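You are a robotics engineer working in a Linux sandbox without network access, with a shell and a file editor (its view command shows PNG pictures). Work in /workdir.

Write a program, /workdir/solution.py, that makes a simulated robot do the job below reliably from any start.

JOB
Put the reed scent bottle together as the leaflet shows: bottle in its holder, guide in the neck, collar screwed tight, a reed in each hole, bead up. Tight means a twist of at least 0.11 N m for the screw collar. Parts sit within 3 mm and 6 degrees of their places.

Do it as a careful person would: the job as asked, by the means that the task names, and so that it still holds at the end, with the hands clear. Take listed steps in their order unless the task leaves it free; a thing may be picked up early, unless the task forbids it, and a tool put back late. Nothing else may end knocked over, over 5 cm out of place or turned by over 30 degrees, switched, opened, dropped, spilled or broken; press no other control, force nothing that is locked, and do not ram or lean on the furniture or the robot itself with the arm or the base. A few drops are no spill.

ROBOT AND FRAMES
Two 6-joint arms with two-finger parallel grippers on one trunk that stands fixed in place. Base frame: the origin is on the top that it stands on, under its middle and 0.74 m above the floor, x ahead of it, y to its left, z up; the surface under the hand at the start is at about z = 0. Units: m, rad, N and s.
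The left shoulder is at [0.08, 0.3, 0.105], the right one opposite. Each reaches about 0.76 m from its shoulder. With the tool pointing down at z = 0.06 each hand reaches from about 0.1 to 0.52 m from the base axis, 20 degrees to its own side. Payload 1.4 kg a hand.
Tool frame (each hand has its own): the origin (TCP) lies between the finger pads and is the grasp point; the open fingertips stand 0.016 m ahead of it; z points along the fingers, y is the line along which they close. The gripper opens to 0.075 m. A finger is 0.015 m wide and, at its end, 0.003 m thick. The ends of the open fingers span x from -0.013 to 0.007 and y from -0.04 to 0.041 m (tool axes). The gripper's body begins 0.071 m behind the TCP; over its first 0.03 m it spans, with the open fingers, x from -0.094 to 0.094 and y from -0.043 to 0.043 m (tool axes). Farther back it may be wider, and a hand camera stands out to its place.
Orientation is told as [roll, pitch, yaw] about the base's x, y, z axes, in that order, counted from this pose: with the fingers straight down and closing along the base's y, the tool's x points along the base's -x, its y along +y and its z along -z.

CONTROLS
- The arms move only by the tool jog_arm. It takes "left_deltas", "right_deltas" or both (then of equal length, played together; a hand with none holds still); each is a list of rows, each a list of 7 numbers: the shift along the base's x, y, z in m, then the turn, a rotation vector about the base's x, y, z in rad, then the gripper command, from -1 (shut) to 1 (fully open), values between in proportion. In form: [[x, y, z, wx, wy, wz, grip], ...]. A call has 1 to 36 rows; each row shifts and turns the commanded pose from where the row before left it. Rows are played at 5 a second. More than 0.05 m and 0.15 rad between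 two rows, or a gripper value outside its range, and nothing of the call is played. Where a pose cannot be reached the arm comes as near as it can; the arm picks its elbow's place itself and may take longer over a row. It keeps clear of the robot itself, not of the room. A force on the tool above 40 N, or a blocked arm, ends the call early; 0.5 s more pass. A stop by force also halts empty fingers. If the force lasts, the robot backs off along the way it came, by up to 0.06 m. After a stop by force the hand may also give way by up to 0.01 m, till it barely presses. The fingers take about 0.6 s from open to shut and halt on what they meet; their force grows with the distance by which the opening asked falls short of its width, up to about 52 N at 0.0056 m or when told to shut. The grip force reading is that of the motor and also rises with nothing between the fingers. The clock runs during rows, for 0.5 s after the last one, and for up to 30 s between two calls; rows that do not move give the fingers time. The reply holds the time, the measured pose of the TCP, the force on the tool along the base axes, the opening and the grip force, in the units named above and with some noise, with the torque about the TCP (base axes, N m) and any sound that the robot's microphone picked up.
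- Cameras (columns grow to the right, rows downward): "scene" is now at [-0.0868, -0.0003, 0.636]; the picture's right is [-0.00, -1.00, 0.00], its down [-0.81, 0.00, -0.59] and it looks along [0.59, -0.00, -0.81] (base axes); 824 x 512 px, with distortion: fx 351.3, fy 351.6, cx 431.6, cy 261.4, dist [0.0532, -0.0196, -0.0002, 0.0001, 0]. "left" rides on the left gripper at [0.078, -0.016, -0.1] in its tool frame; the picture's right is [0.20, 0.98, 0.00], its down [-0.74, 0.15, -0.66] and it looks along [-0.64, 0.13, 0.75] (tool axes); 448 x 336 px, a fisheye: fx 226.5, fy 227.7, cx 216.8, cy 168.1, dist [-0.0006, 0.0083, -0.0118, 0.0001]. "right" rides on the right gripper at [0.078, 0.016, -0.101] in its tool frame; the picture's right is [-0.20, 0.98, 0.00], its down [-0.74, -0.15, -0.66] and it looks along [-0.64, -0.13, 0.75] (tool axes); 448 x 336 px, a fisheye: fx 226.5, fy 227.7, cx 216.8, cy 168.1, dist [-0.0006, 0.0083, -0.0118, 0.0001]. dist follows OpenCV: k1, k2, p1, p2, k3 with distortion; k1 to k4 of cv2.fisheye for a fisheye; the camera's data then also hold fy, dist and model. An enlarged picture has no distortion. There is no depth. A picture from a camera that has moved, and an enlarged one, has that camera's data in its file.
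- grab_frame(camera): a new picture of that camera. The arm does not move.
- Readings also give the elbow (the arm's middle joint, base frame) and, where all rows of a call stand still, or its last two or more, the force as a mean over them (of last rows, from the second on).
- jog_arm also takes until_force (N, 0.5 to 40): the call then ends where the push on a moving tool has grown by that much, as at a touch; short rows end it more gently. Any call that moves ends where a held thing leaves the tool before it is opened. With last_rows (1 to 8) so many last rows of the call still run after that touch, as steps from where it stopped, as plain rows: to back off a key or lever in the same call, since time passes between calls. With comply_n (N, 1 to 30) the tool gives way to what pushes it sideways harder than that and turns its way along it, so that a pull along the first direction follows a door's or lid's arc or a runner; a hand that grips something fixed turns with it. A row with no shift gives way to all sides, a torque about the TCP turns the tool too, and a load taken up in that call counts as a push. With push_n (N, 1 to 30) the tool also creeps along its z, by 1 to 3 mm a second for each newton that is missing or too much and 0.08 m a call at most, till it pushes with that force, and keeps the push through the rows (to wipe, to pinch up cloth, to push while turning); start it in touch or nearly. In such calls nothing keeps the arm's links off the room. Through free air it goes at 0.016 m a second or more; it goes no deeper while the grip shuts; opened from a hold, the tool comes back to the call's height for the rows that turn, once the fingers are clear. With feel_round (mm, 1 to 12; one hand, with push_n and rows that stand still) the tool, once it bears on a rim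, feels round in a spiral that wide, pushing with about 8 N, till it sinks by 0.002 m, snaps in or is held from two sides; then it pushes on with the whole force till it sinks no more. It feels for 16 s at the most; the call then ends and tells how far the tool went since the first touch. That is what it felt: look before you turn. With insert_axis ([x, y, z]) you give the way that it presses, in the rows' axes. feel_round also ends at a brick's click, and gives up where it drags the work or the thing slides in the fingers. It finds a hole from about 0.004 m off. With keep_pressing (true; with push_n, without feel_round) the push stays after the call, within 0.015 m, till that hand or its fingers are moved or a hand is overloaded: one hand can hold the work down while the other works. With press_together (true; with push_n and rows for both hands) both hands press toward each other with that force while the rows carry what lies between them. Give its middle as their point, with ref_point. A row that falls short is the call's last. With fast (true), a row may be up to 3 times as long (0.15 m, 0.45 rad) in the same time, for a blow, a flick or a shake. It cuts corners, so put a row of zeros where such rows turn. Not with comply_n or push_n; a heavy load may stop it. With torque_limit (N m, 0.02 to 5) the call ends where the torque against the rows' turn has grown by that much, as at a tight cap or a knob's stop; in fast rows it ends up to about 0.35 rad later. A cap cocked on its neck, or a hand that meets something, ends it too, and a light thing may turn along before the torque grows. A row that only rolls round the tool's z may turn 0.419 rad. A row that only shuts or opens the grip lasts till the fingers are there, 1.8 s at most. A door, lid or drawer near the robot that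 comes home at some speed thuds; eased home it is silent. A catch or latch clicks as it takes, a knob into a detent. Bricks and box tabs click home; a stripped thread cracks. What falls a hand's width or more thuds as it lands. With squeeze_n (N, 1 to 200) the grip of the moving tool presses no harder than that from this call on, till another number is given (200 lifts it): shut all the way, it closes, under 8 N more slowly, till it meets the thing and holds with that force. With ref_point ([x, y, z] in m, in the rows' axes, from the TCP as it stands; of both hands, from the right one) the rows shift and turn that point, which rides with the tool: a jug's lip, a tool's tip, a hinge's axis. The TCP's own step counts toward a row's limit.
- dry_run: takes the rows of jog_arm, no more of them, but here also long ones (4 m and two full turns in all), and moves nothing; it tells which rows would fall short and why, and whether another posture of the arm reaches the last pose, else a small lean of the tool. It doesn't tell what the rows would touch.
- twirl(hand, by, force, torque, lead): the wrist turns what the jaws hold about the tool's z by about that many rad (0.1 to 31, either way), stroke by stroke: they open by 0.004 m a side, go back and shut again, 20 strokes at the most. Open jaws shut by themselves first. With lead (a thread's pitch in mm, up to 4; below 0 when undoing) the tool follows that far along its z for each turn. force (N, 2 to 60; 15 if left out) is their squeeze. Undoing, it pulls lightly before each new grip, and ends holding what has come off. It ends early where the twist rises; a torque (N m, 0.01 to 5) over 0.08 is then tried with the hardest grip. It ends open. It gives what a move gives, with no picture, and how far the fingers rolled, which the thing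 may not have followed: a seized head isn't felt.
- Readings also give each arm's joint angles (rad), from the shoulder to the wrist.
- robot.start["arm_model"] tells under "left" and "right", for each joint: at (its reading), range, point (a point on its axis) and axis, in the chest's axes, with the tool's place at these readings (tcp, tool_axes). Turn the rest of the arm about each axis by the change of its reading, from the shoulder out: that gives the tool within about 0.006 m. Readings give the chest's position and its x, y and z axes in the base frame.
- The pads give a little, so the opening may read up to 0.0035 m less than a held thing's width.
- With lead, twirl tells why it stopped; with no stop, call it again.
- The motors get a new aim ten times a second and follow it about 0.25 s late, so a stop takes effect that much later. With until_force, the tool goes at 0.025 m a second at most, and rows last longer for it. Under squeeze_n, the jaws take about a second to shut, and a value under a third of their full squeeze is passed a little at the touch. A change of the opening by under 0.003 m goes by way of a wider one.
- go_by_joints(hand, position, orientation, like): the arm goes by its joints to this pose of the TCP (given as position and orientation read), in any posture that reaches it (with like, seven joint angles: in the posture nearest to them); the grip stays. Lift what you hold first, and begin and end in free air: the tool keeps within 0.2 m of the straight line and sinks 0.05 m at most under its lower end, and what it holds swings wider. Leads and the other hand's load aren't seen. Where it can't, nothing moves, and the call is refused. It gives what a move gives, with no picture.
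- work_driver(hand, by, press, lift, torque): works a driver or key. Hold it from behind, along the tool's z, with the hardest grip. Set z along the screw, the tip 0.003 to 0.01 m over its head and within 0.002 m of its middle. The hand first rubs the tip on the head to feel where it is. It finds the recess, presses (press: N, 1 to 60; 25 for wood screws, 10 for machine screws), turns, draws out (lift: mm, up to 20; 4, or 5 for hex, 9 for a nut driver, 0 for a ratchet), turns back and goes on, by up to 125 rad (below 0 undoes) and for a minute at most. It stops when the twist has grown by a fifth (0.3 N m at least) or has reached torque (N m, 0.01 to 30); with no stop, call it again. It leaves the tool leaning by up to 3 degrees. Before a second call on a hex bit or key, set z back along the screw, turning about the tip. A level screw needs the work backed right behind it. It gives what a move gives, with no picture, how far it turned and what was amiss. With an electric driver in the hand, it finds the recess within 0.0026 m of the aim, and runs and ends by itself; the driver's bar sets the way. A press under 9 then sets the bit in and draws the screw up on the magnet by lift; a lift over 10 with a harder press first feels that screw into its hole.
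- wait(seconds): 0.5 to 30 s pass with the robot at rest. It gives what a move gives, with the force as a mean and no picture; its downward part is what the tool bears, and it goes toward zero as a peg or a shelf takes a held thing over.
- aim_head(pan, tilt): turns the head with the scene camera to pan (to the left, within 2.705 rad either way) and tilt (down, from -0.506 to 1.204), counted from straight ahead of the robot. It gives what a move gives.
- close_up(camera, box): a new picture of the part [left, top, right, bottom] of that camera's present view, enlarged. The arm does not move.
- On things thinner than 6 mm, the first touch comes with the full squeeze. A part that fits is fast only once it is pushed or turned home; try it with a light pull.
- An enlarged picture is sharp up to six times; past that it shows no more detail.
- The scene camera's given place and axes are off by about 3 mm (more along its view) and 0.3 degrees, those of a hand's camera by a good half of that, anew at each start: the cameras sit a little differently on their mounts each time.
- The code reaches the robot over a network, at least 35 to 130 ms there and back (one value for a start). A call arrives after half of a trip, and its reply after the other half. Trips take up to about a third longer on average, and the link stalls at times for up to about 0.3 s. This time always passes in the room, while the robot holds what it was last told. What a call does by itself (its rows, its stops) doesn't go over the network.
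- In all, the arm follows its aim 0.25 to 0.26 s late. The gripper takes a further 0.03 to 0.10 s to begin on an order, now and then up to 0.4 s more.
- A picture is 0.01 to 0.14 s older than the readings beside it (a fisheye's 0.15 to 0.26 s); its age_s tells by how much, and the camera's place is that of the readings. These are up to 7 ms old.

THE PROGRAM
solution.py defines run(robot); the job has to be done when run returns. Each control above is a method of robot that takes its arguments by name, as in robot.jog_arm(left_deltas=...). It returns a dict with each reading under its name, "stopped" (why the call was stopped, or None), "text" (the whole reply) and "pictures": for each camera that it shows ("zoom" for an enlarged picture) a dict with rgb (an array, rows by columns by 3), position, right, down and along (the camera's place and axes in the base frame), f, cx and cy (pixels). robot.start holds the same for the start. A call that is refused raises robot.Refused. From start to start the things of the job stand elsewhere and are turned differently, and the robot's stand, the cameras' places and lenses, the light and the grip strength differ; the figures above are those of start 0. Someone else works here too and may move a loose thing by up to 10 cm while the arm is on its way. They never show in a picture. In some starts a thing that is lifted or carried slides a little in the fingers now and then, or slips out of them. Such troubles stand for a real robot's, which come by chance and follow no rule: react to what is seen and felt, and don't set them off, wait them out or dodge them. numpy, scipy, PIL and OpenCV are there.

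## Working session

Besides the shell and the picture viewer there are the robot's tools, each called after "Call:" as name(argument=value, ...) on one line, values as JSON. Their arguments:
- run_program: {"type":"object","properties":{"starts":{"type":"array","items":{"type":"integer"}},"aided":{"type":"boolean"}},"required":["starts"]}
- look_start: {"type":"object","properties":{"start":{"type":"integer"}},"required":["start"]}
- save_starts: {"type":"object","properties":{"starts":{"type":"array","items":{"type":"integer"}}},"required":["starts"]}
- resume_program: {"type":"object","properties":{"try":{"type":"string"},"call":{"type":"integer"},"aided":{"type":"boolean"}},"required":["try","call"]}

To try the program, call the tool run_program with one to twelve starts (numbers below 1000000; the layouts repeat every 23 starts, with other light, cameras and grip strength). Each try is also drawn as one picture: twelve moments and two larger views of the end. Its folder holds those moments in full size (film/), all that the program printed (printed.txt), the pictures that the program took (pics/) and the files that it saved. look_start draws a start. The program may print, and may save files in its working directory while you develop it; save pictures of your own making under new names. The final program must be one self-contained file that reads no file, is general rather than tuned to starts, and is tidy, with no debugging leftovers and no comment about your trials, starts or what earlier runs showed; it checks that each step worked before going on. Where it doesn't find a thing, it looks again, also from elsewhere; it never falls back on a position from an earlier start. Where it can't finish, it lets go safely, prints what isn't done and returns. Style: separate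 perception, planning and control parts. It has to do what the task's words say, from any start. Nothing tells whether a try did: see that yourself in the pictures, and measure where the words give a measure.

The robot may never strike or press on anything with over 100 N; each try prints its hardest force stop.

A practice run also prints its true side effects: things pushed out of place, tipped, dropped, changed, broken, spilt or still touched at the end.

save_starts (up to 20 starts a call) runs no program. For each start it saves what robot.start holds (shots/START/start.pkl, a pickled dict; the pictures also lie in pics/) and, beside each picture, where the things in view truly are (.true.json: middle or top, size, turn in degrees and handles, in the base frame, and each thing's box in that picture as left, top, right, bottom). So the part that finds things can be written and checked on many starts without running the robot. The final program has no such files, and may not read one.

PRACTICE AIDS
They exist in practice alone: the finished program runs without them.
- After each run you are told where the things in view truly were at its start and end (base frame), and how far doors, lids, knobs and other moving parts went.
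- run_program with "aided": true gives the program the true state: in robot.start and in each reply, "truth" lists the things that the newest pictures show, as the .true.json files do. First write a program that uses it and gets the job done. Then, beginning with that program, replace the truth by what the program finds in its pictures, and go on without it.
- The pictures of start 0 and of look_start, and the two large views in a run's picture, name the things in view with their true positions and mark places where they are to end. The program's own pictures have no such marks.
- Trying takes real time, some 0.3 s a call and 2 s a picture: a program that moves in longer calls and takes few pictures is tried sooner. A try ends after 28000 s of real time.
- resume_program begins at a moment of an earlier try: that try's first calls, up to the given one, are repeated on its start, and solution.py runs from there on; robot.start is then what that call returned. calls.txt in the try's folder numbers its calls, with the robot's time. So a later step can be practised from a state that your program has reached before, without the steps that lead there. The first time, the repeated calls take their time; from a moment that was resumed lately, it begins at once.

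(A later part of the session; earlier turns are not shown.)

```bash
cd /workdir; cat src/a_geometry.py; cat src/b_perception.py
```

```text
"""Puts a reed scent bottle together: bottle, guide, collar, then five reeds.

The arms' readings are a few millimetres and degrees off, so every part is
measured in pictures against a model of its shape, and each picture of a hand
camera also corrects the model of that arm.

Parts of this file: geometry and shapes, perception, planning, control, the job.
Lengths are in metres and angles in radians; poses are 4 x 4 matrices.
"""
import heapq
import itertools
from contextlib import suppress
from dataclasses import dataclass, field

import cv2
import numpy as np
from scipy.spatial.distance import cdist
from scipy.spatial.transform import Rotation

# =============================================================================
# Geometry and shapes
# =============================================================================

X, Y, Z = np.eye(3)
DOWN = np.diag([-1.0, 1.0, -1.0])


class Trouble(Exception):
    """A step did not work out; the job may try it again."""


def rot(vector):
    return cv2.Rodrigues(np.asarray(vector, float).reshape(3))[0]


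def rotvec(rotation):
    return Rotation.from_matrix(rotation).as_rotvec()


def pose(position=(0, 0, 0), rotation=np.eye(3)):
    matrix = np.eye(4)
    matrix[:3, :3], matrix[:3, 3] = rotation, position
    return matrix


def upright(position, yaw=0.0):
    return pose(position, rot(yaw * Z))


def inv(matrix):
    return pose(-matrix[:3, :3].T @ matrix[:3, 3], matrix[:3, :3].T)


def apply(matrix, points):
    return np.asarray(points) @ matrix[:3, :3].T + matrix[:3, 3]


def shifted(matrix, shift):
    return pose(shift) @ matrix


def twisted(matrix, twist, centre):
    """The pose turned about a point by twist[3:] and shifted by twist[:3]."""
    turn = rot(twist[3:])
    return pose(centre + twist[:3] - turn @ centre, turn) @ matrix


def twist_between(start, end, centre):
    step = end @ inv(start)
    return np.r_[apply(step, centre) - centre, rotvec(step[:3, :3])]


def unit(vectors):
    return vectors / (np.linalg.norm(vectors, axis=-1, keepdims=True) + 1e-12)


def wrap(angle, period=2 * np.pi):
    return (angle + period / 2) % period - period / 2


def heading(angle):
    return np.array([np.cos(angle), np.sin(angle), 0.0])


def azimuth(vector):
    return np.arctan2(vector[1], vector[0])


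def lean_of(matrix):
    return np.arccos(np.clip(matrix[2, 2], -1, 1))


def lies(matrix):
    return lean_of(matrix) > np.pi / 4


def spread(across, up, lean, yaw):
    """Covariance of a twist, from its standard deviations."""
    return np.diag(np.square([across, across, up, lean, lean, yaw]))


def turned_spread(covariance, rotation):
    both = np.kron(np.eye(2), rotation)
    return both @ covariance @ both.T


@dataclass(frozen=True)
class Prism:
    """A rounded rectangle swept along z; a cylinder where it has no straight sides."""
    radius: float
    bottom: float
    top: float
    half_x: float = 0.0
    half_y: float = 0.0

    def distance(self, points):
        x = np.abs(points[..., 0]) - self.half_x
        y = np.abs(points[..., 1]) - self.half_y
        side = np.hypot(np.maximum(x, 0), np.maximum(y, 0)) - self.radius
        ends = np.maximum(self.bottom - points[..., 2], points[..., 2] - self.top)
        return np.hypot(np.maximum(side, 0), np.maximum(ends, 0)) + np.minimum(np.maximum(side, ends), 0)


# How the inside of an edge differs from its outside, as weights on a view's
# channels: brightness, warmth, yellowness and the faint tint of the glass.
BRIGHTER = (1.0, 0, 0, 0)
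DARKER = (-1.0, 0, 0, 0)
WARMER = (0, 2.0, 0, 0)
COOLER = (0, -2.0, 0, 0)
WOODEN = (0, 1.0, 1.0, 0)
PALE = (0.5, 1.0, 0, 0)
TINTED = (0, 0, 0, 2.0)


@dataclass(frozen=True)
class Ring:
    """A level edge; side tells which part of it shows: 'all', 'near' or 'far'."""
    radius: float
    z: float
    contrast: tuple
    side: str = 'all'
    half_x: float = 0.0
    half_y: float = 0.0
    centre: tuple = (0.0, 0.0)
    sunken: bool = False


@dataclass(frozen=True, eq=False)
class Shape:
    """A thing's body, the contrast of each prism's outline and its other edges."""
    name: str
    prisms: tuple
    outlines: tuple
    rings: tuple = ()
    period: float = 0.0         # turn after which it looks the same; 0 for a round thing
    colour: tuple = (0, 0, 0)   # brightness, warmth and yellowness over the table's

    @property
    def height(self):
        return max(prism.top for prism in self.prisms)

    @property
    def reach(self):
        return max(np.hypot(p.half_x, p.half_y) + p.radius for p in self.prisms)

    def distance(self, points):
        return np.min([prism.distance(points) for prism in self.prisms], axis=0)


@dataclass(eq=False)
class Thing:
    shape: Shape
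    pose: np.ndarray = field(repr=False)

    @property
    def position(self):
        return self.pose[:3, 3]

    @property
    def axis(self):
        return self.pose[:3, 2]

    @property
    def middle(self):
        return apply(self.pose, self.shape.height / 2 * Z)

    @property
    def yaw(self):
        return azimuth(self.pose[:3, 0])

    @property
    def hull(self):
        return apply(self.pose, hull_points(self.shape))

    def distance(self, points):
        return self.shape.distance(apply(inv(self.pose), points))

    def moved(self, step):
        return Thing(self.shape, step @ self.pose)

    def turned(self, angle):
        """The thing turned about the upright line through its middle."""
        return Thing(self.shape, twisted(self.pose, np.r_[0, 0, 0, angle * Z], self.middle))


def on_table(shape, place, on_side=False):
    """A thing that stands or lies on the table with its middle over a place."""
    if not on_side:
        return Thing(shape, upright(place))
    half_width = max(prism.half_y + prism.radius for prism in shape.prisms)
    return Thing(shape, pose(place + half_width * Z + shape.height / 2 * Y, rot(np.pi / 2 * X)))


def hull_points(shape):
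    """Points round a shape's surface."""
    ways = np.array([heading(angle) for angle in np.arange(8) * np.pi / 4])
    return np.vstack([np.sign(ways.round(6)) * [p.half_x, p.half_y, 0] + p.radius * ways + z * Z for p in shape.prisms
                      for z in np.linspace(p.bottom, p.top, 2 + int((p.top - p.bottom) / 0.03))])


REED_COUNT = 5
REED_PITCH = 0.034          # between the holes of the rack
REED_LENGTH = 0.161
BEAD_MIDDLE = 0.1533        # above the reed's tip
REED_SAG = 0.06             # in a rack that lies on its side
RACK_FLOOR = 0.008
SOCKET_FLOOR = 0.012
BOTTLE_FLOOR = 0.006
GUIDE_FLANGE = (0.0095, 0.012)
HOLES = np.array([0.01045 * heading(k * 2 * np.pi / REED_COUNT) + 0.022 * Z for k in range(REED_COUNT)])
LEAFLET_LEAN = 0.52

HOLDER = Shape(
    'holder', (Prism(0.008, 0.0026, 0.032, 0.052, 0.052),), (PALE,),
    (Ring(0.008, 0.032, BRIGHTER, 'near', 0.052, 0.052),
     Ring(0.003, 0.0302, DARKER, 'all', 0.0226, 0.0226, sunken=True)),
    np.pi / 2, (0.56, 0.31, 0.05))
BOTTLE = Shape(
    'bottle', (Prism(0.005, 0.0006, 0.0678, 0.020, 0.020), Prism(0.004, 0.0678, 0.071, 0.0175, 0.0175),
               Prism(0.0187, 0.071, 0.085), Prism(0.0177, 0.085, 0.088)), (TINTED, None, TINTED, TINTED),
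    (), np.pi / 2, (0.08, 0.29, 0.24))
GUIDE = Shape(
    'guide', (Prism(0.0126, 0, 0.002), Prism(0.0146, 0.002, GUIDE_FLANGE[0]), Prism(0.0185, *GUIDE_FLANGE),
              Prism(0.0155, GUIDE_FLANGE[1], 0.022)), (None, None, PALE, None),
    (Ring(0.0155, 0.022, BRIGHTER),)
    + tuple(Ring(0.00427, 0.022, DARKER, centre=tuple(hole[:2])) for hole in HOLES)
    + tuple(Ring(0.0026, 0.0204, DARKER, 'far', centre=tuple(hole[:2]), sunken=True) for hole in HOLES),
    2 * np.pi / REED_COUNT, (0.55, 0.28, 0.02))
COLLAR = Shape(
    'collar', (Prism(0.02445, 0.001, 0.0174), Prism(0.0229, 0.0174, 0.019)), (WARMER, WARMER),
    (Ring(0.02445, 0.0174, BRIGHTER, 'near'), Ring(0.0162, 0.019, DARKER, 'far'), Ring(0.0162, 0.019, COOLER, 'near')),
    0.0, (-0.25, 0.52, 0.22))
RACK = Shape(
    'rack', (Prism(0.005, 0, 0.044, 0.085, 0.025),), (WOODEN,),
    (Ring(0.005, 0.044, BRIGHTER, 'near', 0.085, 0.025),), np.pi, (0.25, 0.44, 0.30))
REED = Shape(
    'reed', (Prism(0.0022, 0, 0.1456), Prism(0.003, 0.1456, 0.1485), Prism(0.0054, 0.1485, 0.158),
             Prism(0.003, 0.158, REED_LENGTH)), (DARKER, None, WOODEN, WOODEN), (), 0.0, (0.3, 0.44, 0.30))
LEAFLET = Shape('leaflet', (Prism(0.002, 0, 0.303, 0.0, 0.208),), (WARMER,), (), 2 * np.pi, (0.5, 0.31, 0.07))


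@dataclass(frozen=True, eq=False)
class Part:
    """How a part is held, and how it goes into its place."""
    shape: Shape
    width: float        # between the fingers
    slimmest: float     # the opening under which it is not held any more
    opening: float      # of the fingers as they come down round it
    tip_height: float   # of the fingertips over its foot
    reach: float        # from the TCP on to its axis
    squeeze: float
    seat: float         # height of its foot once it is set in place
    rim: float          # how far over its seat the close fit begins
    clear: float        # how far over its seat it is clear of what is there

    @property
    def depth(self):
        """How far the fingertips reach down from its top."""
        return self.shape.height - self.tip_height

    def grip(self, tilt):
        """The tool's pose in the frame of the part."""
        height = self.tip_height + (0.016 - self.reach) * np.cos(tilt) + 0.006 * abs(np.sin(tilt))
        return pose(height * Z, rot(-tilt * Y) @ DOWN) @ pose(-self.reach * Z)


NECK_TOP = SOCKET_FLOOR + BOTTLE.height
THREAD_PITCH = 0.003
THREAD_TURN = 4 * np.pi     # from the collar's seat till it is tight
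THREAD_DEPTH = THREAD_PITCH * THREAD_TURN / (2 * np.pi)
THE_BOTTLE = Part(BOTTLE, 0.050, 0.045, 0.075, 0.040, 0.004, 45, SOCKET_FLOOR, 0.018, 0.020)
THE_GUIDE = Part(GUIDE, 0.031, 0.026, 0.052, 0.014, 0.0115, 20, NECK_TOP - GUIDE_FLANGE[0], 0.008, 0.0095)
THE_COLLAR = Part(COLLAR, 0.049, 0.044, 0.068, 0.005, 0.0115, 25, NECK_TOP - 0.0055, 0.007, 0.018)
A_REED = Part(REED, 0.011, 0.002, 0.028, 0.1455, 0.008, 8, SOCKET_FLOOR + BOTTLE_FLOOR, 0.0955, 0.0955)
PARTS = (THE_BOTTLE, THE_GUIDE, THE_COLLAR)
PART_OF = {part.shape: part for part in (*PARTS, A_REED)}


class World:
    """What is known of the things."""

    def __init__(self):
        self.things = {}        # by shape, where each was last seen
        self.assembled = []     # the shapes that are in place
        self.reeds = []         # those still to be fetched
        self.placed = {}        # the reeds in the guide, by the number of their hole
        self.table_sides = -0.4, 0.4    # in y; a wall may stand beyond them

    def __getitem__(self, shape):
        return self.things[shape]

    def others(self, *left_out):
        things = [*self.things.values(), *self.reeds, *self.placed.values()]
        return [thing for thing in things if thing not in left_out and thing.shape not in left_out]

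    def note(self, seen):
        """Takes in where a thing is seen; what is in the holder or the guide goes along with it."""
        shape, before = seen.shape, self.things.get(seen.shape)
        if before is not None and (shape is HOLDER or shape is GUIDE and GUIDE in self.assembled):
            seen = Thing(shape, upright([*seen.position[:2], before.position[2]],
                                        before.yaw + wrap(seen.yaw - before.yaw, shape.period)))
            step = seen.pose @ inv(before.pose)
            self.things.update({inner: self[inner].moved(step) for inner in self.assembled if shape is HOLDER})
            self.placed = {hole: reed.moved(step) for hole, reed in self.placed.items()}
        self.things[shape] = seen

    @property
    def guide_top(self):
        return apply(self[GUIDE].pose, GUIDE.height * Z)

    def hole(self, number):
        return apply(self[GUIDE].pose, HOLES[number])

    def reed_in(self, number):
        return Thing(REED, upright([*self.hole(number)[:2], A_REED.seat]))

    def is_racked(self, reed):
        return self[RACK].distance(apply(reed.pose, 0.015 * Z)) < 0

    def is_on_table(self, shape):
        """Whether a part was last seen away from the holder."""
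        return shape in self.things and np.hypot(*(self[shape].middle - self[HOLDER].middle)[:2]) > 0.04


# =============================================================================
# Perception
# =============================================================================

class View:
    """A picture with its camera; colours are counted from those of the table."""

    def __init__(self, picture, table=None):
        self.rgb = np.asarray(picture['rgb'])
        self.size = np.array(self.rgb.shape[1::-1])
        left, _, right = np.linalg.svd(np.c_[picture['right'], picture['down'], picture['along']])
        self.pose = pose(picture['position'], left @ right)
        self.focal = np.array([picture['f'], picture.get('fy', picture['f'])])
        self.centre = np.array([picture['cx'], picture['cy']]) - 0.5
        self.dist = np.array(picture.get('dist', np.zeros(5)), float)
        self.fisheye = picture.get('model') == 'fisheye'
        self.hidden = np.zeros(self.rgb.shape[:2], np.uint8)
        self._gradients = {}

        self.smooth = (cv2.GaussianBlur(self.rgb.astype(np.float32), (0, 0), 0.6) + 6) / 255
        red, green, blue = np.log(self.smooth).transpose(2, 0, 1)
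        colours = np.dstack([np.log(255 * self.smooth.mean(2)), red - green, green - blue])
        self.table = self._table_colour(colours) if table is None else table
        colours -= self.table
        colours[..., 1:] = cv2.GaussianBlur(colours[..., 1:], (0, 0), 0.7)
        self.channels = np.dstack([colours, np.clip(colours[..., 1:], 0.0, 0.13).sum(2)])

    @staticmethod
    def _table_colour(colours):
        flat = colours[::3, ::3].reshape(-1, 3)
        flat = flat[flat[:, 0] > np.percentile(flat[:, 0], 20)]
        return np.median(flat[flat[:, 1] < np.percentile(flat[:, 1], 5) + 0.08], axis=0)

    @property
    def eye(self):
        return self.pose[:3, 3]

    def project(self, points):
        local, k = apply(inv(self.pose), points), self.dist
        across = np.linalg.norm(local[..., :2], axis=-1, keepdims=True) + 1e-12
        if self.fisheye:
            r = np.arctan2(across, local[..., 2:])
            r = r * np.polyval([k[3], k[2], k[1], k[0], 1], r * r)
        else:
            r = across / np.maximum(local[..., 2:], 1e-3)
            r = r * np.polyval([k[1], k[0], 1], np.minimum(r * r, 2.5))
        return local[..., :2] / across * r * self.focal + self.centre

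    def rays(self, pixels):
        matrix = np.array([[self.focal[0], 0, self.centre[0]], [0, self.focal[1], self.centre[1]], [0, 0, 1]])
        undistort = cv2.fisheye.undistortPoints if self.fisheye else cv2.undistortPoints
        flat = undistort(np.asarray(pixels, float).reshape(-1, 1, 2), matrix, self.dist).reshape(-1, 2)
        return unit(np.c_[flat, np.ones(len(flat))] @ self.pose[:3, :3].T)

    def at_height(self, pixels, z):
< truncated lines 400-673 >
...        return NO_FIT
            rows.append(twist_slopes(view, edges.points, centre).mean(0))
            shift, _, cell = best_shift(view, edges, rows[-1] @ prior @ rows[-1].T)
            shifts.append(shift)
        rows, shifts = np.vstack(rows), np.concatenate(shifts)
        twist = prior @ rows.T @ np.linalg.solve(rows @ prior @ rows.T + 0.25 * np.eye(len(rows)), shifts)

    firmness = np.linalg.inv(prior)
    for stage, width in enumerate((2.5 * cell + 1, 2.5 * cell + 1, 1.5 * cell + 1, cell + 1.5, 2.5, 2.0, 2.0)):
        if stage in (0, 2, 4):
            shown = [edges_of(view, step_of()).moved(inv(step_of())) for view in views]
            if min(len(edges.points) for edges in shown) < FEWEST_EDGES:
                return NO_FIT
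        rows, offsets, found, noise = [], [], [], []
        for view, edges in zip(views, shown):
            edges = edges.moved(step_of())
            normals, offset, strength = nearest_edges(view, edges, width, raw=stage > 3)
            rows.append(np.einsum('ni,nij->nj', normals, twist_slopes(view, edges.points, centre + twist[:3])))
            offsets.append(offset)
            found.append(strength > FAINTEST_EDGE)
            noise.append(np.full(len(offset), edge_noise(view, centre)))
        rows, offsets, found, noise = map(np.concatenate, (rows, offsets, found, noise))
        change, tolerance = np.zeros(6), np.maximum(2 * noise, 0.35 * width)
        for _ in range(6):
            misses = offsets - rows @ change
            weights = found / (1 + (misses / tolerance) ** 2) ** 2 / (2.5 * noise) ** 2
            information = rows.T @ (weights[:, None] * rows)
            change = np.linalg.solve(information + firmness, rows.T @ (weights * offsets) - firmness @ twist)
        twist = twist + change
    found = np.concatenate([matches(view, edges.moved(step_of())) for view, edges in zip(views, shown)])
    return Fit(twist, centre, np.linalg.inv(information + firmness), found.sum(), found.mean())


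def fit_things(views, things, prior, others=(), search=True):
    """Fits things that are fixed to each other; the twist is about the first one's middle."""
    def edges_of(view, step):
        return edges_in_view(view, [Thing(thing.shape, step @ thing.pose) for thing in things], others)
    return fit_edges(views, edges_of, things[0].middle, prior, search)


def fit_any_yaw(view, thing, prior, others=()):
    """Fits a thing of unknown yaw. Gives it as found, and the fit."""
    slopes = twist_slopes(view, thing.middle[None], thing.middle)[0]
    period, tries = 2 * np.pi if lies(thing.pose) else thing.shape.period, []
    for yaw in np.linspace(0, period, max(1, int(period / 0.13)), endpoint=False):
        turned = thing.turned(yaw)
        edges = edges_in_view(view, [turned], others)
        if len(edges.points) >= FEWEST_EDGES:
            tries.append((best_shift(view, edges, slopes @ prior @ slopes.T)[1], yaw, turned))
    fits = [(turned, fit_things([view], [turned], prior, others)) for _, _, turned in sorted(tries)[-2:]]
    turned, fit = max(fits, key=lambda pair: pair[1].found, default=(thing, NO_FIT))
    return Thing(thing.shape, fit.moved(turned.pose)), fit


def likeness(view, colour):
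    """How much each pixel has a colour, from 0 to 1."""
    return np.exp(-0.5 * np.square((view.channels[..., :3] - colour) / [0.35, 0.06, 0.07]).sum(2))


def table_maps(view, images, leaflet, height, cell, half_width=0.62):
    """A grid over the table at a height, and what some images show there; zero where that is hidden."""
    grid = np.dstack([*np.meshgrid(np.arange(-0.08, 0.66, cell), np.arange(-half_width, half_width, cell), indexing='ij')])
    grid = np.dstack([grid, np.full(grid.shape[:2], height)])
    pixels = np.float32(view.project(grid))
    blocked = view.hidden.copy()
    if leaflet is not None:
        cv2.fillConvexPoly(blocked, cv2.convexHull(np.int32(view.project(leaflet.hull))), 1)
    return grid, *(cv2.remap(np.float32(image * (blocked == 0)), pixels[..., 0], pixels[..., 1], cv2.INTER_LINEAR)
                   for image in images)


def table_sides(view, known):
    """The least and the greatest y that the table reaches, from a view and from what is known."""
    grid, is_table = table_maps(view, [np.abs(view.channels[..., 1:3]).max(2) < 0.1], None, 0.0, 0.005, 0.9)
    sides = np.r_[known, grid[0, is_table.sum(0) > 8, 1]]
    return sides.min(), sides.max()


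def candidates(view, shape, height, leaflet, count=4):
    """Places where a blob of a thing's colour and size stands out from the table, the likeliest first."""
    cell = 0.003
    grid, like, coloured = table_maps(
        view, [likeness(view, shape.colour), np.abs(view.channels[..., 1]) > 0.1], leaflet, 0.7 * height, cell)
    size = max(shape.reach, shape.height / 2) / cell
    inner, outer = (cv2.GaussianBlur(like, (0, 0), factor * size) for factor in (0.5, 1.3))
    score = (inner - outer) * (1.15 - cv2.GaussianBlur(coloured, (0, 0), 1.3 * size))
    places = []
    for _ in range(count):
        i, j = np.unravel_index(score.argmax(), score.shape)
        if score[i, j] < 0.015:
            break
        places.append(grid[i, j] * [1, 1, 0])
        cv2.circle(score, (int(j), int(i)), int(1.5 * size), 0, -1)
    return places


def sightings(view, shape, on_side, leaflet, others):
    """Where a view may show a thing that stands or lies on the table, the best match first."""
    found = []
    for place in candidates(view, shape, 2 * on_table(shape, np.zeros(3), on_side).middle[2], leaflet):
        thing, fit = fit_any_yaw(view, on_table(shape, place, on_side), spread(0.3 * shape.reach, 0.0005, 0.003, 0.1), others)
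        whole = len(shape_edges(shape, apply(inv(thing.pose), view.eye)).points)
        if fit.quality > 0.15 and all(other.distance(thing.middle) > 0.005 for other in others):
            found.append((fit.found / whole, thing))
            if found[-1][0] > 0.6:
                break
    return [thing for share, thing in sorted(found, key=lambda pair: -pair[0]) if share > 0.12]


def finger_edges(opening):
    """Straight stretches of the fingers' outline as their own camera sees it, in the tool's frame."""
    stretches = (((0.0063, 0.0028, 0.0135), (0.0073, 0.0051, -0.004), Y, 9),
                 ((0.0073, 0.0065, -0.012), (0.0083, 0.0127, -0.030), Y, 7),
                 ((-0.0140, 0, 0.004), (-0.0252, 0, -0.012), -Y, 9),
                 ((0.0055, 0.0005, 0.016), (0.0055, 0.0015, 0.016), Z, 2))
    parts = []
    for mirror, (start, end, outward, count) in itertools.product(([1, 1, 1], [1, -1, 1]), stretches):
        points = (np.linspace(start, end, count) + opening / 2 * Y) * mirror
        parts.append(Edges.of(points, unit(points[-1] - points[0]), outward * mirror, DARKER))
    return Edges.joined(parts)


def find_leaflet(view):
    """The leaning board whose foot and lower sides stand out best from the table, or None."""
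    half = LEAFLET.prisms[0].half_y
    foot = np.linspace(-half, half, 24)[:, None] * Y
    sides = [sign * half * Y + np.linspace(0.01, 0.11, 6)[:, None] * Z for sign in (1, -1)]
    inward = np.vstack([np.tile(way, (count, 1)) for way, count in ((Z, 24), (-Y, 6), (Y, 6))])
    outline = np.vstack([foot, *sides])
    places = np.array([[x, y, 0] for x in np.arange(0.25, 0.68, 0.006) for y in np.arange(-0.45, 0.45, 0.012)])
    best = 0.4, None
    for yaw in np.arange(-0.6, 0.61, 0.04):
        turn = rot(yaw * Z) @ rot(LEAFLET_LEAN * Y)
        inside, outside = (view.sample(view.project(places[:, None] + (outline + depth * inward) @ turn.T))
                           for depth in (0.008, -0.014))
        score = np.mean((inside[..., 1] > 0.2) & (inside[..., 0] > 0.1) & (outside[..., 1] < 0.13), axis=1)
        if score.max() > best[0]:
            best = score.max(), Thing(LEAFLET, pose(places[score.argmax()], turn))
    return best[1]


def reeds_in_rack(view, rack):
    """The reeds that stick in the rack, each leaning as its bead shows."""
    reeds = []
    for number in range(REED_COUNT):
        socket = rack.pose @ pose([(number - (REED_COUNT - 1) / 2) * REED_PITCH, 0, RACK_FLOOR])
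        pivot, sag = apply(socket, 0.025 * Z), REED_SAG * np.cross(Z, rack.axis)
        reed = Thing(REED, twisted(socket, np.r_[0, 0, 0, sag], pivot))

        def edges_of(view, step):
            return edges_in_view(view, [reed.moved(step)], [rack])

        fit = fit_edges([view], edges_of, pivot, spread(0.0008, 0.001, 0.022, 0.022))
        if fit.quality > 0.45:
            reeds.append(Thing(REED, fit.moved(reed.pose)))
    return reeds


STEM = REED.prisms[0]
STEM_STEP = 0.00015


def stem_samples(view, points, reeds=(), earlier=None):
    """The brightness at a grid of points, and where it can be used to find a stem.

    That is not on the robot, on other reeds or on what was dark in an earlier view from the same place.
    """
    pixels, sights = view.project(points), unit(points - view.eye)
    brightness = view.sample(pixels)[..., 0]
    usable = cv2.remap(view.hidden, *np.float32(pixels).transpose(2, 0, 1), cv2.INTER_NEAREST, borderValue=1) == 0
    for reed in reeds:
        axis, offset = reed.axis, view.eye - reed.position
        across = unit(np.cross(sights, axis))
        along = np.cross(sights, across)
        heights = along @ offset / (along @ axis)
        radii = np.where(heights > STEM.top, REED.reach, STEM.radius) + 0.0015
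        usable &= (np.abs(across @ offset) > radii) | (np.abs(heights - REED_LENGTH / 2) > REED_LENGTH / 2 + 0.003)
    if earlier is not None:
        before, known = stem_samples(earlier, points)
        usable &= ~known | (before > np.percentile(brightness, 5) + 0.35)
    return brightness, usable


def stem_line(view, points, across, covariance, reeds, earlier):
    """How far the two ends of a row of points lie beside a dark stem, given the covariance of that.

    Also tells for each point whether an edge of the stem could show there, and whether one did.
    """
    span = int((3.5 * np.sqrt(covariance.diagonal().max()) + 0.001) / STEM_STEP)
    inner, outer = int((STEM.radius - 0.0007) / STEM_STEP), int((STEM.radius + 0.0008) / STEM_STEP)
    offsets = STEM_STEP * np.arange(-span - outer, span + outer + 1)
    brightness, usable = stem_samples(view, points[:, None] + offsets[:, None] * across[:, None], reeds, earlier)
    brightness = cv2.blur(brightness, (5, 1))
    columns = outer + np.arange(2 * span + 1)
    free = np.array([usable[:, columns + side * outer] & usable[:, columns + side * inner] for side in (1, -1)])
    steps = np.array([brightness[:, columns + side * outer] - brightness[:, columns + side * inner] for side in (1, -1)])
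    response = np.where(free, np.tanh(np.maximum(steps, 0) / 0.6), 0.15).mean(0)

    ends = np.dstack(np.meshgrid(*[np.arange(-span, span + 1, 1 + span // 60)] * 2)).reshape(-1, 2)
    rows, share = np.arange(len(points)), np.linspace(0, 1, len(points))
    lines = span + np.int32(np.round(ends @ [1 - share, share]))
    odds = (ends @ np.linalg.inv(covariance / STEM_STEP ** 2 + np.eye(2)) * ends).sum(1)
    best = np.argmax(response[rows, lines].mean(1) - 0.006 * odds)
    free, steps = free[:, rows, lines[best]], steps[:, rows, lines[best]]
    return STEM_STEP * ends[best], free.any(0), (free & (steps > 0.2)).any(0) & ~(free & (steps < -0.1)).any(0)


def stem_end(view, reed, reeds):
    """How far along its axis from where it is thought to end a reed's tip shows, or None."""
    axis = reed.axis
    across = unit(np.cross(axis, view.eye - reed.position))
    heights = np.arange(-0.016, 0.016, 0.0003)
    rim = reed.position + STEM.radius * np.cross(across, axis)
    brightness, usable = stem_samples(
        view, rim + heights[:, None, None] * axis + np.array([0, -0.0035, 0.0035])[:, None] * across, reeds)
    dark = np.tanh(np.maximum(brightness[:, 1:].min(1) - brightness[:, 0], 0) / 0.4)
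    k = np.argmax(np.cumsum(0.5 * np.median(dark[-15:]) - dark))
    if 10 < k < len(dark) - 10 and usable[k - 8:k + 9, 0].all() and dark[k + 3:k + 9].mean() > dark[k - 8:k - 2].mean() + 0.4:
        return heights[k]
    return None


def fit_stem(views, reed, prior, others, earlier=(None, None), pivot=BEAD_MIDDLE, tip_shows=False):
    """Fits a reed by its dark stem; the twist is about a height on it, and the quality that of the worst view."""
    centre, twist, covariance = apply(reed.pose, pivot * Z), np.zeros(6), prior
    reeds = [other for other in others if other.shape is REED]
    solids = [other for other in others if other.shape is not REED]
    counts, shares = [], []

    def take_in(rows, misses, information):
        nonlocal twist, covariance
        covariance = np.linalg.inv(np.linalg.inv(covariance) + rows.T @ information @ rows)
        twist = twist + covariance @ rows.T @ information @ misses

    for view, before in zip(views, earlier):
        points = apply(twisted(reed.pose, twist, centre), np.arange(0.003, STEM.top - 0.005, 0.0015)[:, None] * Z)
        shown = np.flatnonzero(view.shows(points, solids))
        if len(shown) < FEWEST_EDGES:
            return NO_FIT
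        points = points[shown[0]:shown[-1] + 1]
        across = unit(np.cross(points[-1] - points[0], view.eye - points))
        rows = np.c_[across, np.cross(points - centre, across)][[0, -1]]
        offsets, free, found = stem_line(view, points, across, rows @ covariance @ rows.T, reeds, before)
        weights = np.linspace([1, 0], [0, 1], len(points))[found]
        take_in(rows, offsets, weights.T @ weights / 0.0008 ** 2)
        counts.append(found.sum())
        shares.append(found.sum() / max(free.sum(), FEWEST_EDGES))
    for view in views if tip_shows else ():
        seen = Thing(REED, twisted(reed.pose, twist, centre))
        end = stem_end(view, seen, reeds)
        if end is not None:
            way = np.cross(unit(view.eye - seen.position), unit(np.cross(seen.axis, view.eye - seen.position)))
            take_in(np.r_[way, np.cross(seen.position - centre, way)][None], [end * way @ seen.axis],
                    np.eye(1) / 0.0005 ** 2)
    return Fit(twist, centre, covariance, min(counts), min(shares))


def fit_bead(view, reed, prior, others):
    """Fits a reed by its bead and the stem just under it; the twist is about the bead."""
    def edges_of(view, step):
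        edges = edges_in_view(view, [reed.moved(step)], others)
        return edges[apply(inv(step @ reed.pose), edges.points)[:, 2] > 0.1]
    return fit_edges([view], edges_of, apply(reed.pose, BEAD_MIDDLE * Z), prior)


def stands_proud(view, reed):
    """Whether a reed's stem, dark and without a shaded bead's warm colour, shows where its bead should be."""
    points = apply(reed.pose, np.linspace((0.11, 0.149), (0.14, 0.158), 12).T[..., None] * Z)
    stem, bead = view.sample(view.project(points))
    excess = bead - stem[np.argsort(stem[:, 0])[:3]].mean(0)
    return view.shows(points[1]).all() and np.mean((excess[:, 0] < 0.4) & (excess @ WOODEN < 0.3)) > 0.35
```

```bash
cd /workdir; sed -n 50,330p src/b_perception.py
```

```text
        matrix = np.array([[self.focal[0], 0, self.centre[0]], [0, self.focal[1], self.centre[1]], [0, 0, 1]])
        undistort = cv2.fisheye.undistortPoints if self.fisheye else cv2.undistortPoints
        flat = undistort(np.asarray(pixels, float).reshape(-1, 1, 2), matrix, self.dist).reshape(-1, 2)
        return unit(np.c_[flat, np.ones(len(flat))] @ self.pose[:3, :3].T)

    def at_height(self, pixels, z):
        rays = self.rays(pixels)
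        return self.eye + rays * (z - self.eye[2]) / np.minimum(rays[:, 2:], -1e-3)

    def slopes(self, points):
        """Pixels moved per metre along each base axis, as an n x 2 x 3 array."""
        return np.stack([self.project(points + 1e-5 * axis) - self.project(points) for axis in (X, Y, Z)], -1) / 1e-5

    def scale(self, point):
        return np.sqrt(np.prod(np.linalg.svd(self.slopes(point), compute_uv=False)))

    def sample(self, pixels, raw=False):
        grid = np.float32(pixels).reshape(len(pixels), -1, 2)
        values = cv2.remap(self.smooth if raw else self.channels, grid[..., 0], grid[..., 1], cv2.INTER_CUBIC,
                           borderMode=cv2.BORDER_REPLICATE)
        return values.reshape(*pixels.shape[:-1], -1)

    def gradient(self, contrast, cell):
        """The slopes along columns and rows of a mix of the channels, shrunk to cells of some pixels."""
        if (contrast, cell) not in self._gradients:
            columns, rows = self.size // cell
            mix = self.channels[:rows * cell, :columns * cell] @ np.float32(contrast)
            mix = cv2.GaussianBlur(cv2.resize(mix, (columns, rows), interpolation=cv2.INTER_AREA), (0, 0), 0.8)
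            self._gradients[contrast, cell] = np.array(np.gradient(mix)[::-1])
        return self._gradients[contrast, cell]

    def hide(self, parts):
        """Marks where the picture shows the robot, given as convex groups of balls."""
        ways = np.array([[np.cos(angle), np.sin(angle)] for angle in np.arange(10) * np.pi / 5])
        for balls in parts:
            sights = balls[:, :3] - self.eye
            balls = balls[sights @ self.pose[:3, 2] > np.maximum(balls[:, 3], 0.3 * np.linalg.norm(sights, axis=1))]
            if len(balls):
                sights = unit(balls[:, :3] - self.eye)
                right = unit(np.cross(self.pose[:3, 1], sights))
                around = np.einsum('wa,abk->bwk', ways, np.array([right, np.cross(sights, right)]))
                outline = self.project(balls[:, None, :3] + (balls[:, None, 3:] + 0.0005) * around).reshape(-1, 2)
                cv2.fillConvexPoly(self.hidden, cv2.convexHull(np.int32(outline.clip(-9000, 9000))), 1)
        return self

    def shows(self, points, others=()):
        """Which points lie in the picture, hidden neither by the robot nor by other things."""
        pixels = self.project(points)
        shown = np.all((pixels > 3) & (pixels < self.size - 4), axis=1)
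        shown[shown] = self.hidden[tuple(np.int32(pixels[shown].round()).T[::-1])] == 0
        ways = unit(self.eye - points)
        for other in others:
            size = np.hypot(other.shape.reach, other.shape.height / 2)
            along = ((other.middle - points) * ways).sum(1)
            near = shown & (np.linalg.norm(points + along[:, None] * ways - other.middle, axis=1) < size)
            depths = np.maximum(along[near, None] + np.arange(-size, size, 0.002), 0.003)
            shown[near] = other.distance(points[near, None] + depths[..., None] * ways[near, None]).min(1) > 0.0007
        return shown


class Camera:
    """Takes views with one camera; correction turns its given pose into the true one."""

    def __init__(self, robot, name):
        self.robot, self.name = robot, name
        self.lens = View(robot.start['pictures'][name])
        self.correction = np.eye(4)

    def _view(self, picture, table):
        view = View(picture, table)
        view.pose = self.correction @ view.pose
        return view

    def wide(self):
        self.lens = self._view(self.robot.grab_frame(camera=self.name)['pictures'][self.name], None)
        return self.lens

    def close_up(self, points, margin):
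        """An enlarged view of some points and a margin round them."""
        pixels = self.lens.project(points)
        margin = margin * self.lens.scale(points.mean(0))
        low, high = np.maximum(pixels.min(0) - margin, 0), np.minimum(pixels.max(0) + margin, self.lens.size)
        if np.any(high - low < 8):
            raise Trouble(f'the {self.name} camera does not face what it should show')
        reply = self.robot.close_up(camera=self.name, box=[int(value) for value in (*low, *high)])
        return self._view(reply['pictures']['zoom'], self.lens.table)


@dataclass
class Edges:
    """Points on edges, in their thing's frame, with the way along and out of each."""
    points: np.ndarray
    along: np.ndarray
    outward: np.ndarray
    contrast: np.ndarray

    def __getitem__(self, keep):
        return Edges(self.points[keep], self.along[keep], self.outward[keep], self.contrast[keep])

    @staticmethod
    def of(points, along, outward, contrast):
        return Edges(points, *(np.broadcast_to(part, (len(points), np.shape(part)[-1]))
                               for part in (along, outward, contrast)))

    @staticmethod
    def joined(parts):
        return Edges(*(np.vstack(column) for column in zip(*(vars(part).values() for part in parts))))

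    def moved(self, matrix):
        turn = matrix[:3, :3].T
        return Edges(apply(matrix, self.points), self.along @ turn, self.outward @ turn, self.contrast)


def ring_edges(ring, step):
    if ring.half_x == ring.half_y == 0:
        angles = np.linspace(0, 2 * np.pi, max(12, int(2 * np.pi * ring.radius / step)), endpoint=False)
        outward = np.array([heading(angle) for angle in angles])
        points = ring.radius * outward
    else:
        sides = [(normal, normal * (depth + ring.radius) + np.cross(Z, normal) * offset)
                 for normal, depth, half in ((X, ring.half_x, ring.half_y), (-X, ring.half_x, ring.half_y),
                                             (Y, ring.half_y, ring.half_x), (-Y, ring.half_y, ring.half_x))
                 for offset in np.arange(step / 2 - half, half, step)]
        outward, points = np.array(sides).transpose(1, 0, 2)
    return Edges.of(points + [*ring.centre, ring.z], np.cross(Z, outward), outward, ring.contrast)


def side_edges(prism, contrast, eye, step):
    """The two upright lines along which a prism's side turns away from the eye."""
    lines = []
    for turn in (1, -1):
        corners = np.array([[i * prism.half_x, j * prism.half_y, 0] for i in (1, -1) for j in (1, -1)])
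        ways = (eye - corners) * [1, 1, 0]
        offsets = np.arccos(np.clip(prism.radius / np.linalg.norm(ways, axis=1), 0, 1))
        normals = np.array([heading(azimuth(way) + turn * offset) for way, offset in zip(ways, offsets)])
        k = np.argmax((corners * normals).sum(1))
        heights = np.arange(prism.bottom + min(step, 0.002), prism.top - 0.001, step)
        lines.append(Edges.of(corners[k] + prism.radius * normals[k] + heights[:, None] * Z, Z, normals[k], contrast))
    return lines


def shape_edges(shape, eye):
    """The edges of a shape that show from a point given in its frame."""
    step = np.clip(shape.reach / 12, 0.0016, 0.012)
    depths = np.geomspace(0.0004, 2 * shape.reach + shape.height, 36)

    def is_free(points, both_ways):
        steps = np.r_[-depths, 0, depths] if both_ways else depths
        return shape.distance(points[:, None] + steps[:, None] * unit(eye - points)[:, None]).min(1) > 0

    found = []
    for prism, contrast in zip(shape.prisms, shape.outlines):
        if contrast is None:
            continue
        rims = [ring_edges(Ring(prism.radius, z, contrast, 'all', prism.half_x, prism.half_y), step)
                for z in (prism.bottom, prism.top)]
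        edges = Edges.joined(rims + side_edges(prism, contrast, eye, step))
        across = unit(np.cross(edges.along, eye - edges.points))
        ahead, behind = (is_free(edges.points + sign * 0.00025 * across, True) for sign in (1, -1))
        edges.outward = np.where(ahead[:, None], across, -across)
        found.append(edges[ahead != behind])
    for ring in shape.rings:
        edges = ring_edges(ring, step)
        way = unit(eye - edges.points)
        facing = (edges.outward * way).sum(1)
        keep = {'all': facing < 2, 'near': facing > 0.15, 'far': facing < -0.05}[ring.side] & (way[:, 2] > 0.2)
        keep &= facing < way[:, 2] if ring.sunken else is_free(edges.points + 0.0003 * (edges.outward + Z), False)
        found.append(edges[keep])
    return Edges.joined(found)


def edges_in_view(view, things, others=()):
    """The edges of some things that a view should show, in the base frame."""
    parts = []
    for thing in things:
        edges = shape_edges(thing.shape, apply(inv(thing.pose), view.eye)).moved(thing.pose)
        hiding = [other for other in (*things, *others) if other is not thing]
        parts.append(edges[view.shows(edges.points, hiding)])
    return Edges.joined(parts)


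def inward_normals(view, edges):
    slopes = view.slopes(edges.points)
    normals = unit(np.einsum('nij,nj->ni', slopes, edges.along))[:, ::-1] * [1, -1]
    return normals * -np.sign(np.einsum('nij,nj,ni->n', slopes, edges.outward, normals))[:, None]


def best_shift(view, edges, covariance):
    """The shift in the picture, likely under a 2 x 2 covariance, at which the edges match best.

    Gives it with its score and with the size in pixels of the cells that were searched.
    """
    stride = max(1, len(edges.points) // 130)
    edges = edges[::stride]
    pixels, normals = view.project(edges.points), inward_normals(view, edges)
    cell = int(np.clip(np.ptp(pixels, axis=0).max() / 70, 1, 4))
    span = int(min(3.3 * np.sqrt(np.linalg.eigvalsh(covariance).max()) / cell, 70)) + 2
    slopes = {}
    score = np.zeros((2 * span + 1, 2 * span + 1), np.float32)
    for (u, v), normal, contrast in zip(np.int32((pixels + 0.5) // cell), np.float32(normals), map(tuple, edges.contrast)):
        if contrast not in slopes:
            slopes[contrast] = np.pad(view.gradient(contrast, cell), ((0, 0), (span, span + 1), (span, span + 1)))
        if 0 <= u <= view.size[0] // cell and 0 <= v <= view.size[1] // cell:
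            gu, gv = slopes[contrast][:, v:v + 2 * span + 1, u:u + 2 * span + 1]
            across, along = normal[0] * gu + normal[1] * gv, normal[1] * gu - normal[0] * gv
            score += np.clip(across - 0.7 * np.abs(along), 0, 0.06)
    score /= 0.06 * len(pixels)
    shifts = cell * np.dstack(np.meshgrid(*[np.arange(-span, span + 1)] * 2))
    score -= 0.008 * ((shifts @ np.linalg.inv(covariance + cell ** 2 * np.eye(2))) * shifts).sum(2)
    return shifts.reshape(-1, 2)[score.argmax()], score.max(), cell


def nearest_edges(view, edges, width, raw=False):
    """For each edge point: its inward normal, and the offset and strength of the step found along it.

    A raw step is any change of the pixel values; it tells less about the thing, but places the edge without bias.
    """
    pixels, normals = view.project(edges.points), inward_normals(view, edges)
    offsets = np.arange(-width - 2, width + 2.01, 0.5)
    sideways = np.array([-1.0, 0, 1])[:, None] * (normals[:, ::-1] * [1, -1])[:, None, None]
    profile = view.sample(pixels[:, None, None] + offsets[:, None, None] * normals[:, None, None] + sideways, raw).mean(2)
    steps, offsets = profile[:, 5:] - profile[:, :-5], offsets[:-5] + 1.25
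    steps = 1.5 * np.linalg.norm(steps, axis=2) if raw else np.einsum('ntc,nc->nt', steps, edges.contrast)
    inner = steps[:, 1:-1]
    peaks = np.where((inner >= steps[:, :-2]) & (inner >= steps[:, 2:]), np.maximum(inner, 0), 0)
    k = np.argmax(np.sqrt(peaks) * np.exp(-0.5 * (offsets[1:-1] / width) ** 2), axis=1)
    rows = np.arange(len(k))
    before, peak, after = steps[rows, k], steps[rows, k + 1], steps[rows, k + 2]
    fine = np.clip(0.5 * (before - after) / np.minimum(before - 2 * peak + after, -1e-9), -1, 1)
    return normals, offsets[k + 1] + 0.5 * fine, peaks[rows, k]


@dataclass
class Fit:
    """How things have to be moved, as a twist about a centre, to match the pictures."""
    twist: np.ndarray
    centre: np.ndarray
    covariance: np.ndarray
    found: int          # edge points that matched
    quality: float      # their share of those that should show

    def moved(self, matrix):
        return twisted(matrix, self.twist, self.centre)


FEWEST_EDGES = 12
FAINTEST_EDGE = 0.035
NO_FIT = Fit(np.zeros(6), np.zeros(3), np.eye(6), 0, 0.0)


def twist_slopes(view, points, centre):
    """Pixels moved per unit of a twist about a centre, as an n x 2 x 6 array."""
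    slopes = view.slopes(points)
    return np.concatenate([slopes, np.cross((points - centre)[:, None], slopes)], axis=2)


def edge_noise(view, point):
    return np.hypot(0.25, 0.0001 * view.scale(point))


def matches(view, edges):
    """Which edge points have a step of the right kind close by."""
    tolerance = 3.3 * edge_noise(view, edges.points.mean(0))
    _, offsets, strengths = nearest_edges(view, edges, np.ceil(tolerance) + 1)
    return (strengths > FAINTEST_EDGE) & (np.abs(offsets) < tolerance)


def fit_edges(views, edges_of, centre, prior, search=True):
    """Moves a rigid set of edges onto those of the pictures.

    edges_of(view, step) gives the edges that show after a rigid step.
    """
    twist, cell = np.zeros(6), 1
    step_of = lambda: twisted(np.eye(4), twist, centre)
    if search:
        rows, shifts = [], []
        for view in views:
            edges = edges_of(view, step_of())
            if len(edges.points) < FEWEST_EDGES:
                return NO_FIT
            rows.append(twist_slopes(view, edges.points, centre).mean(0))
```

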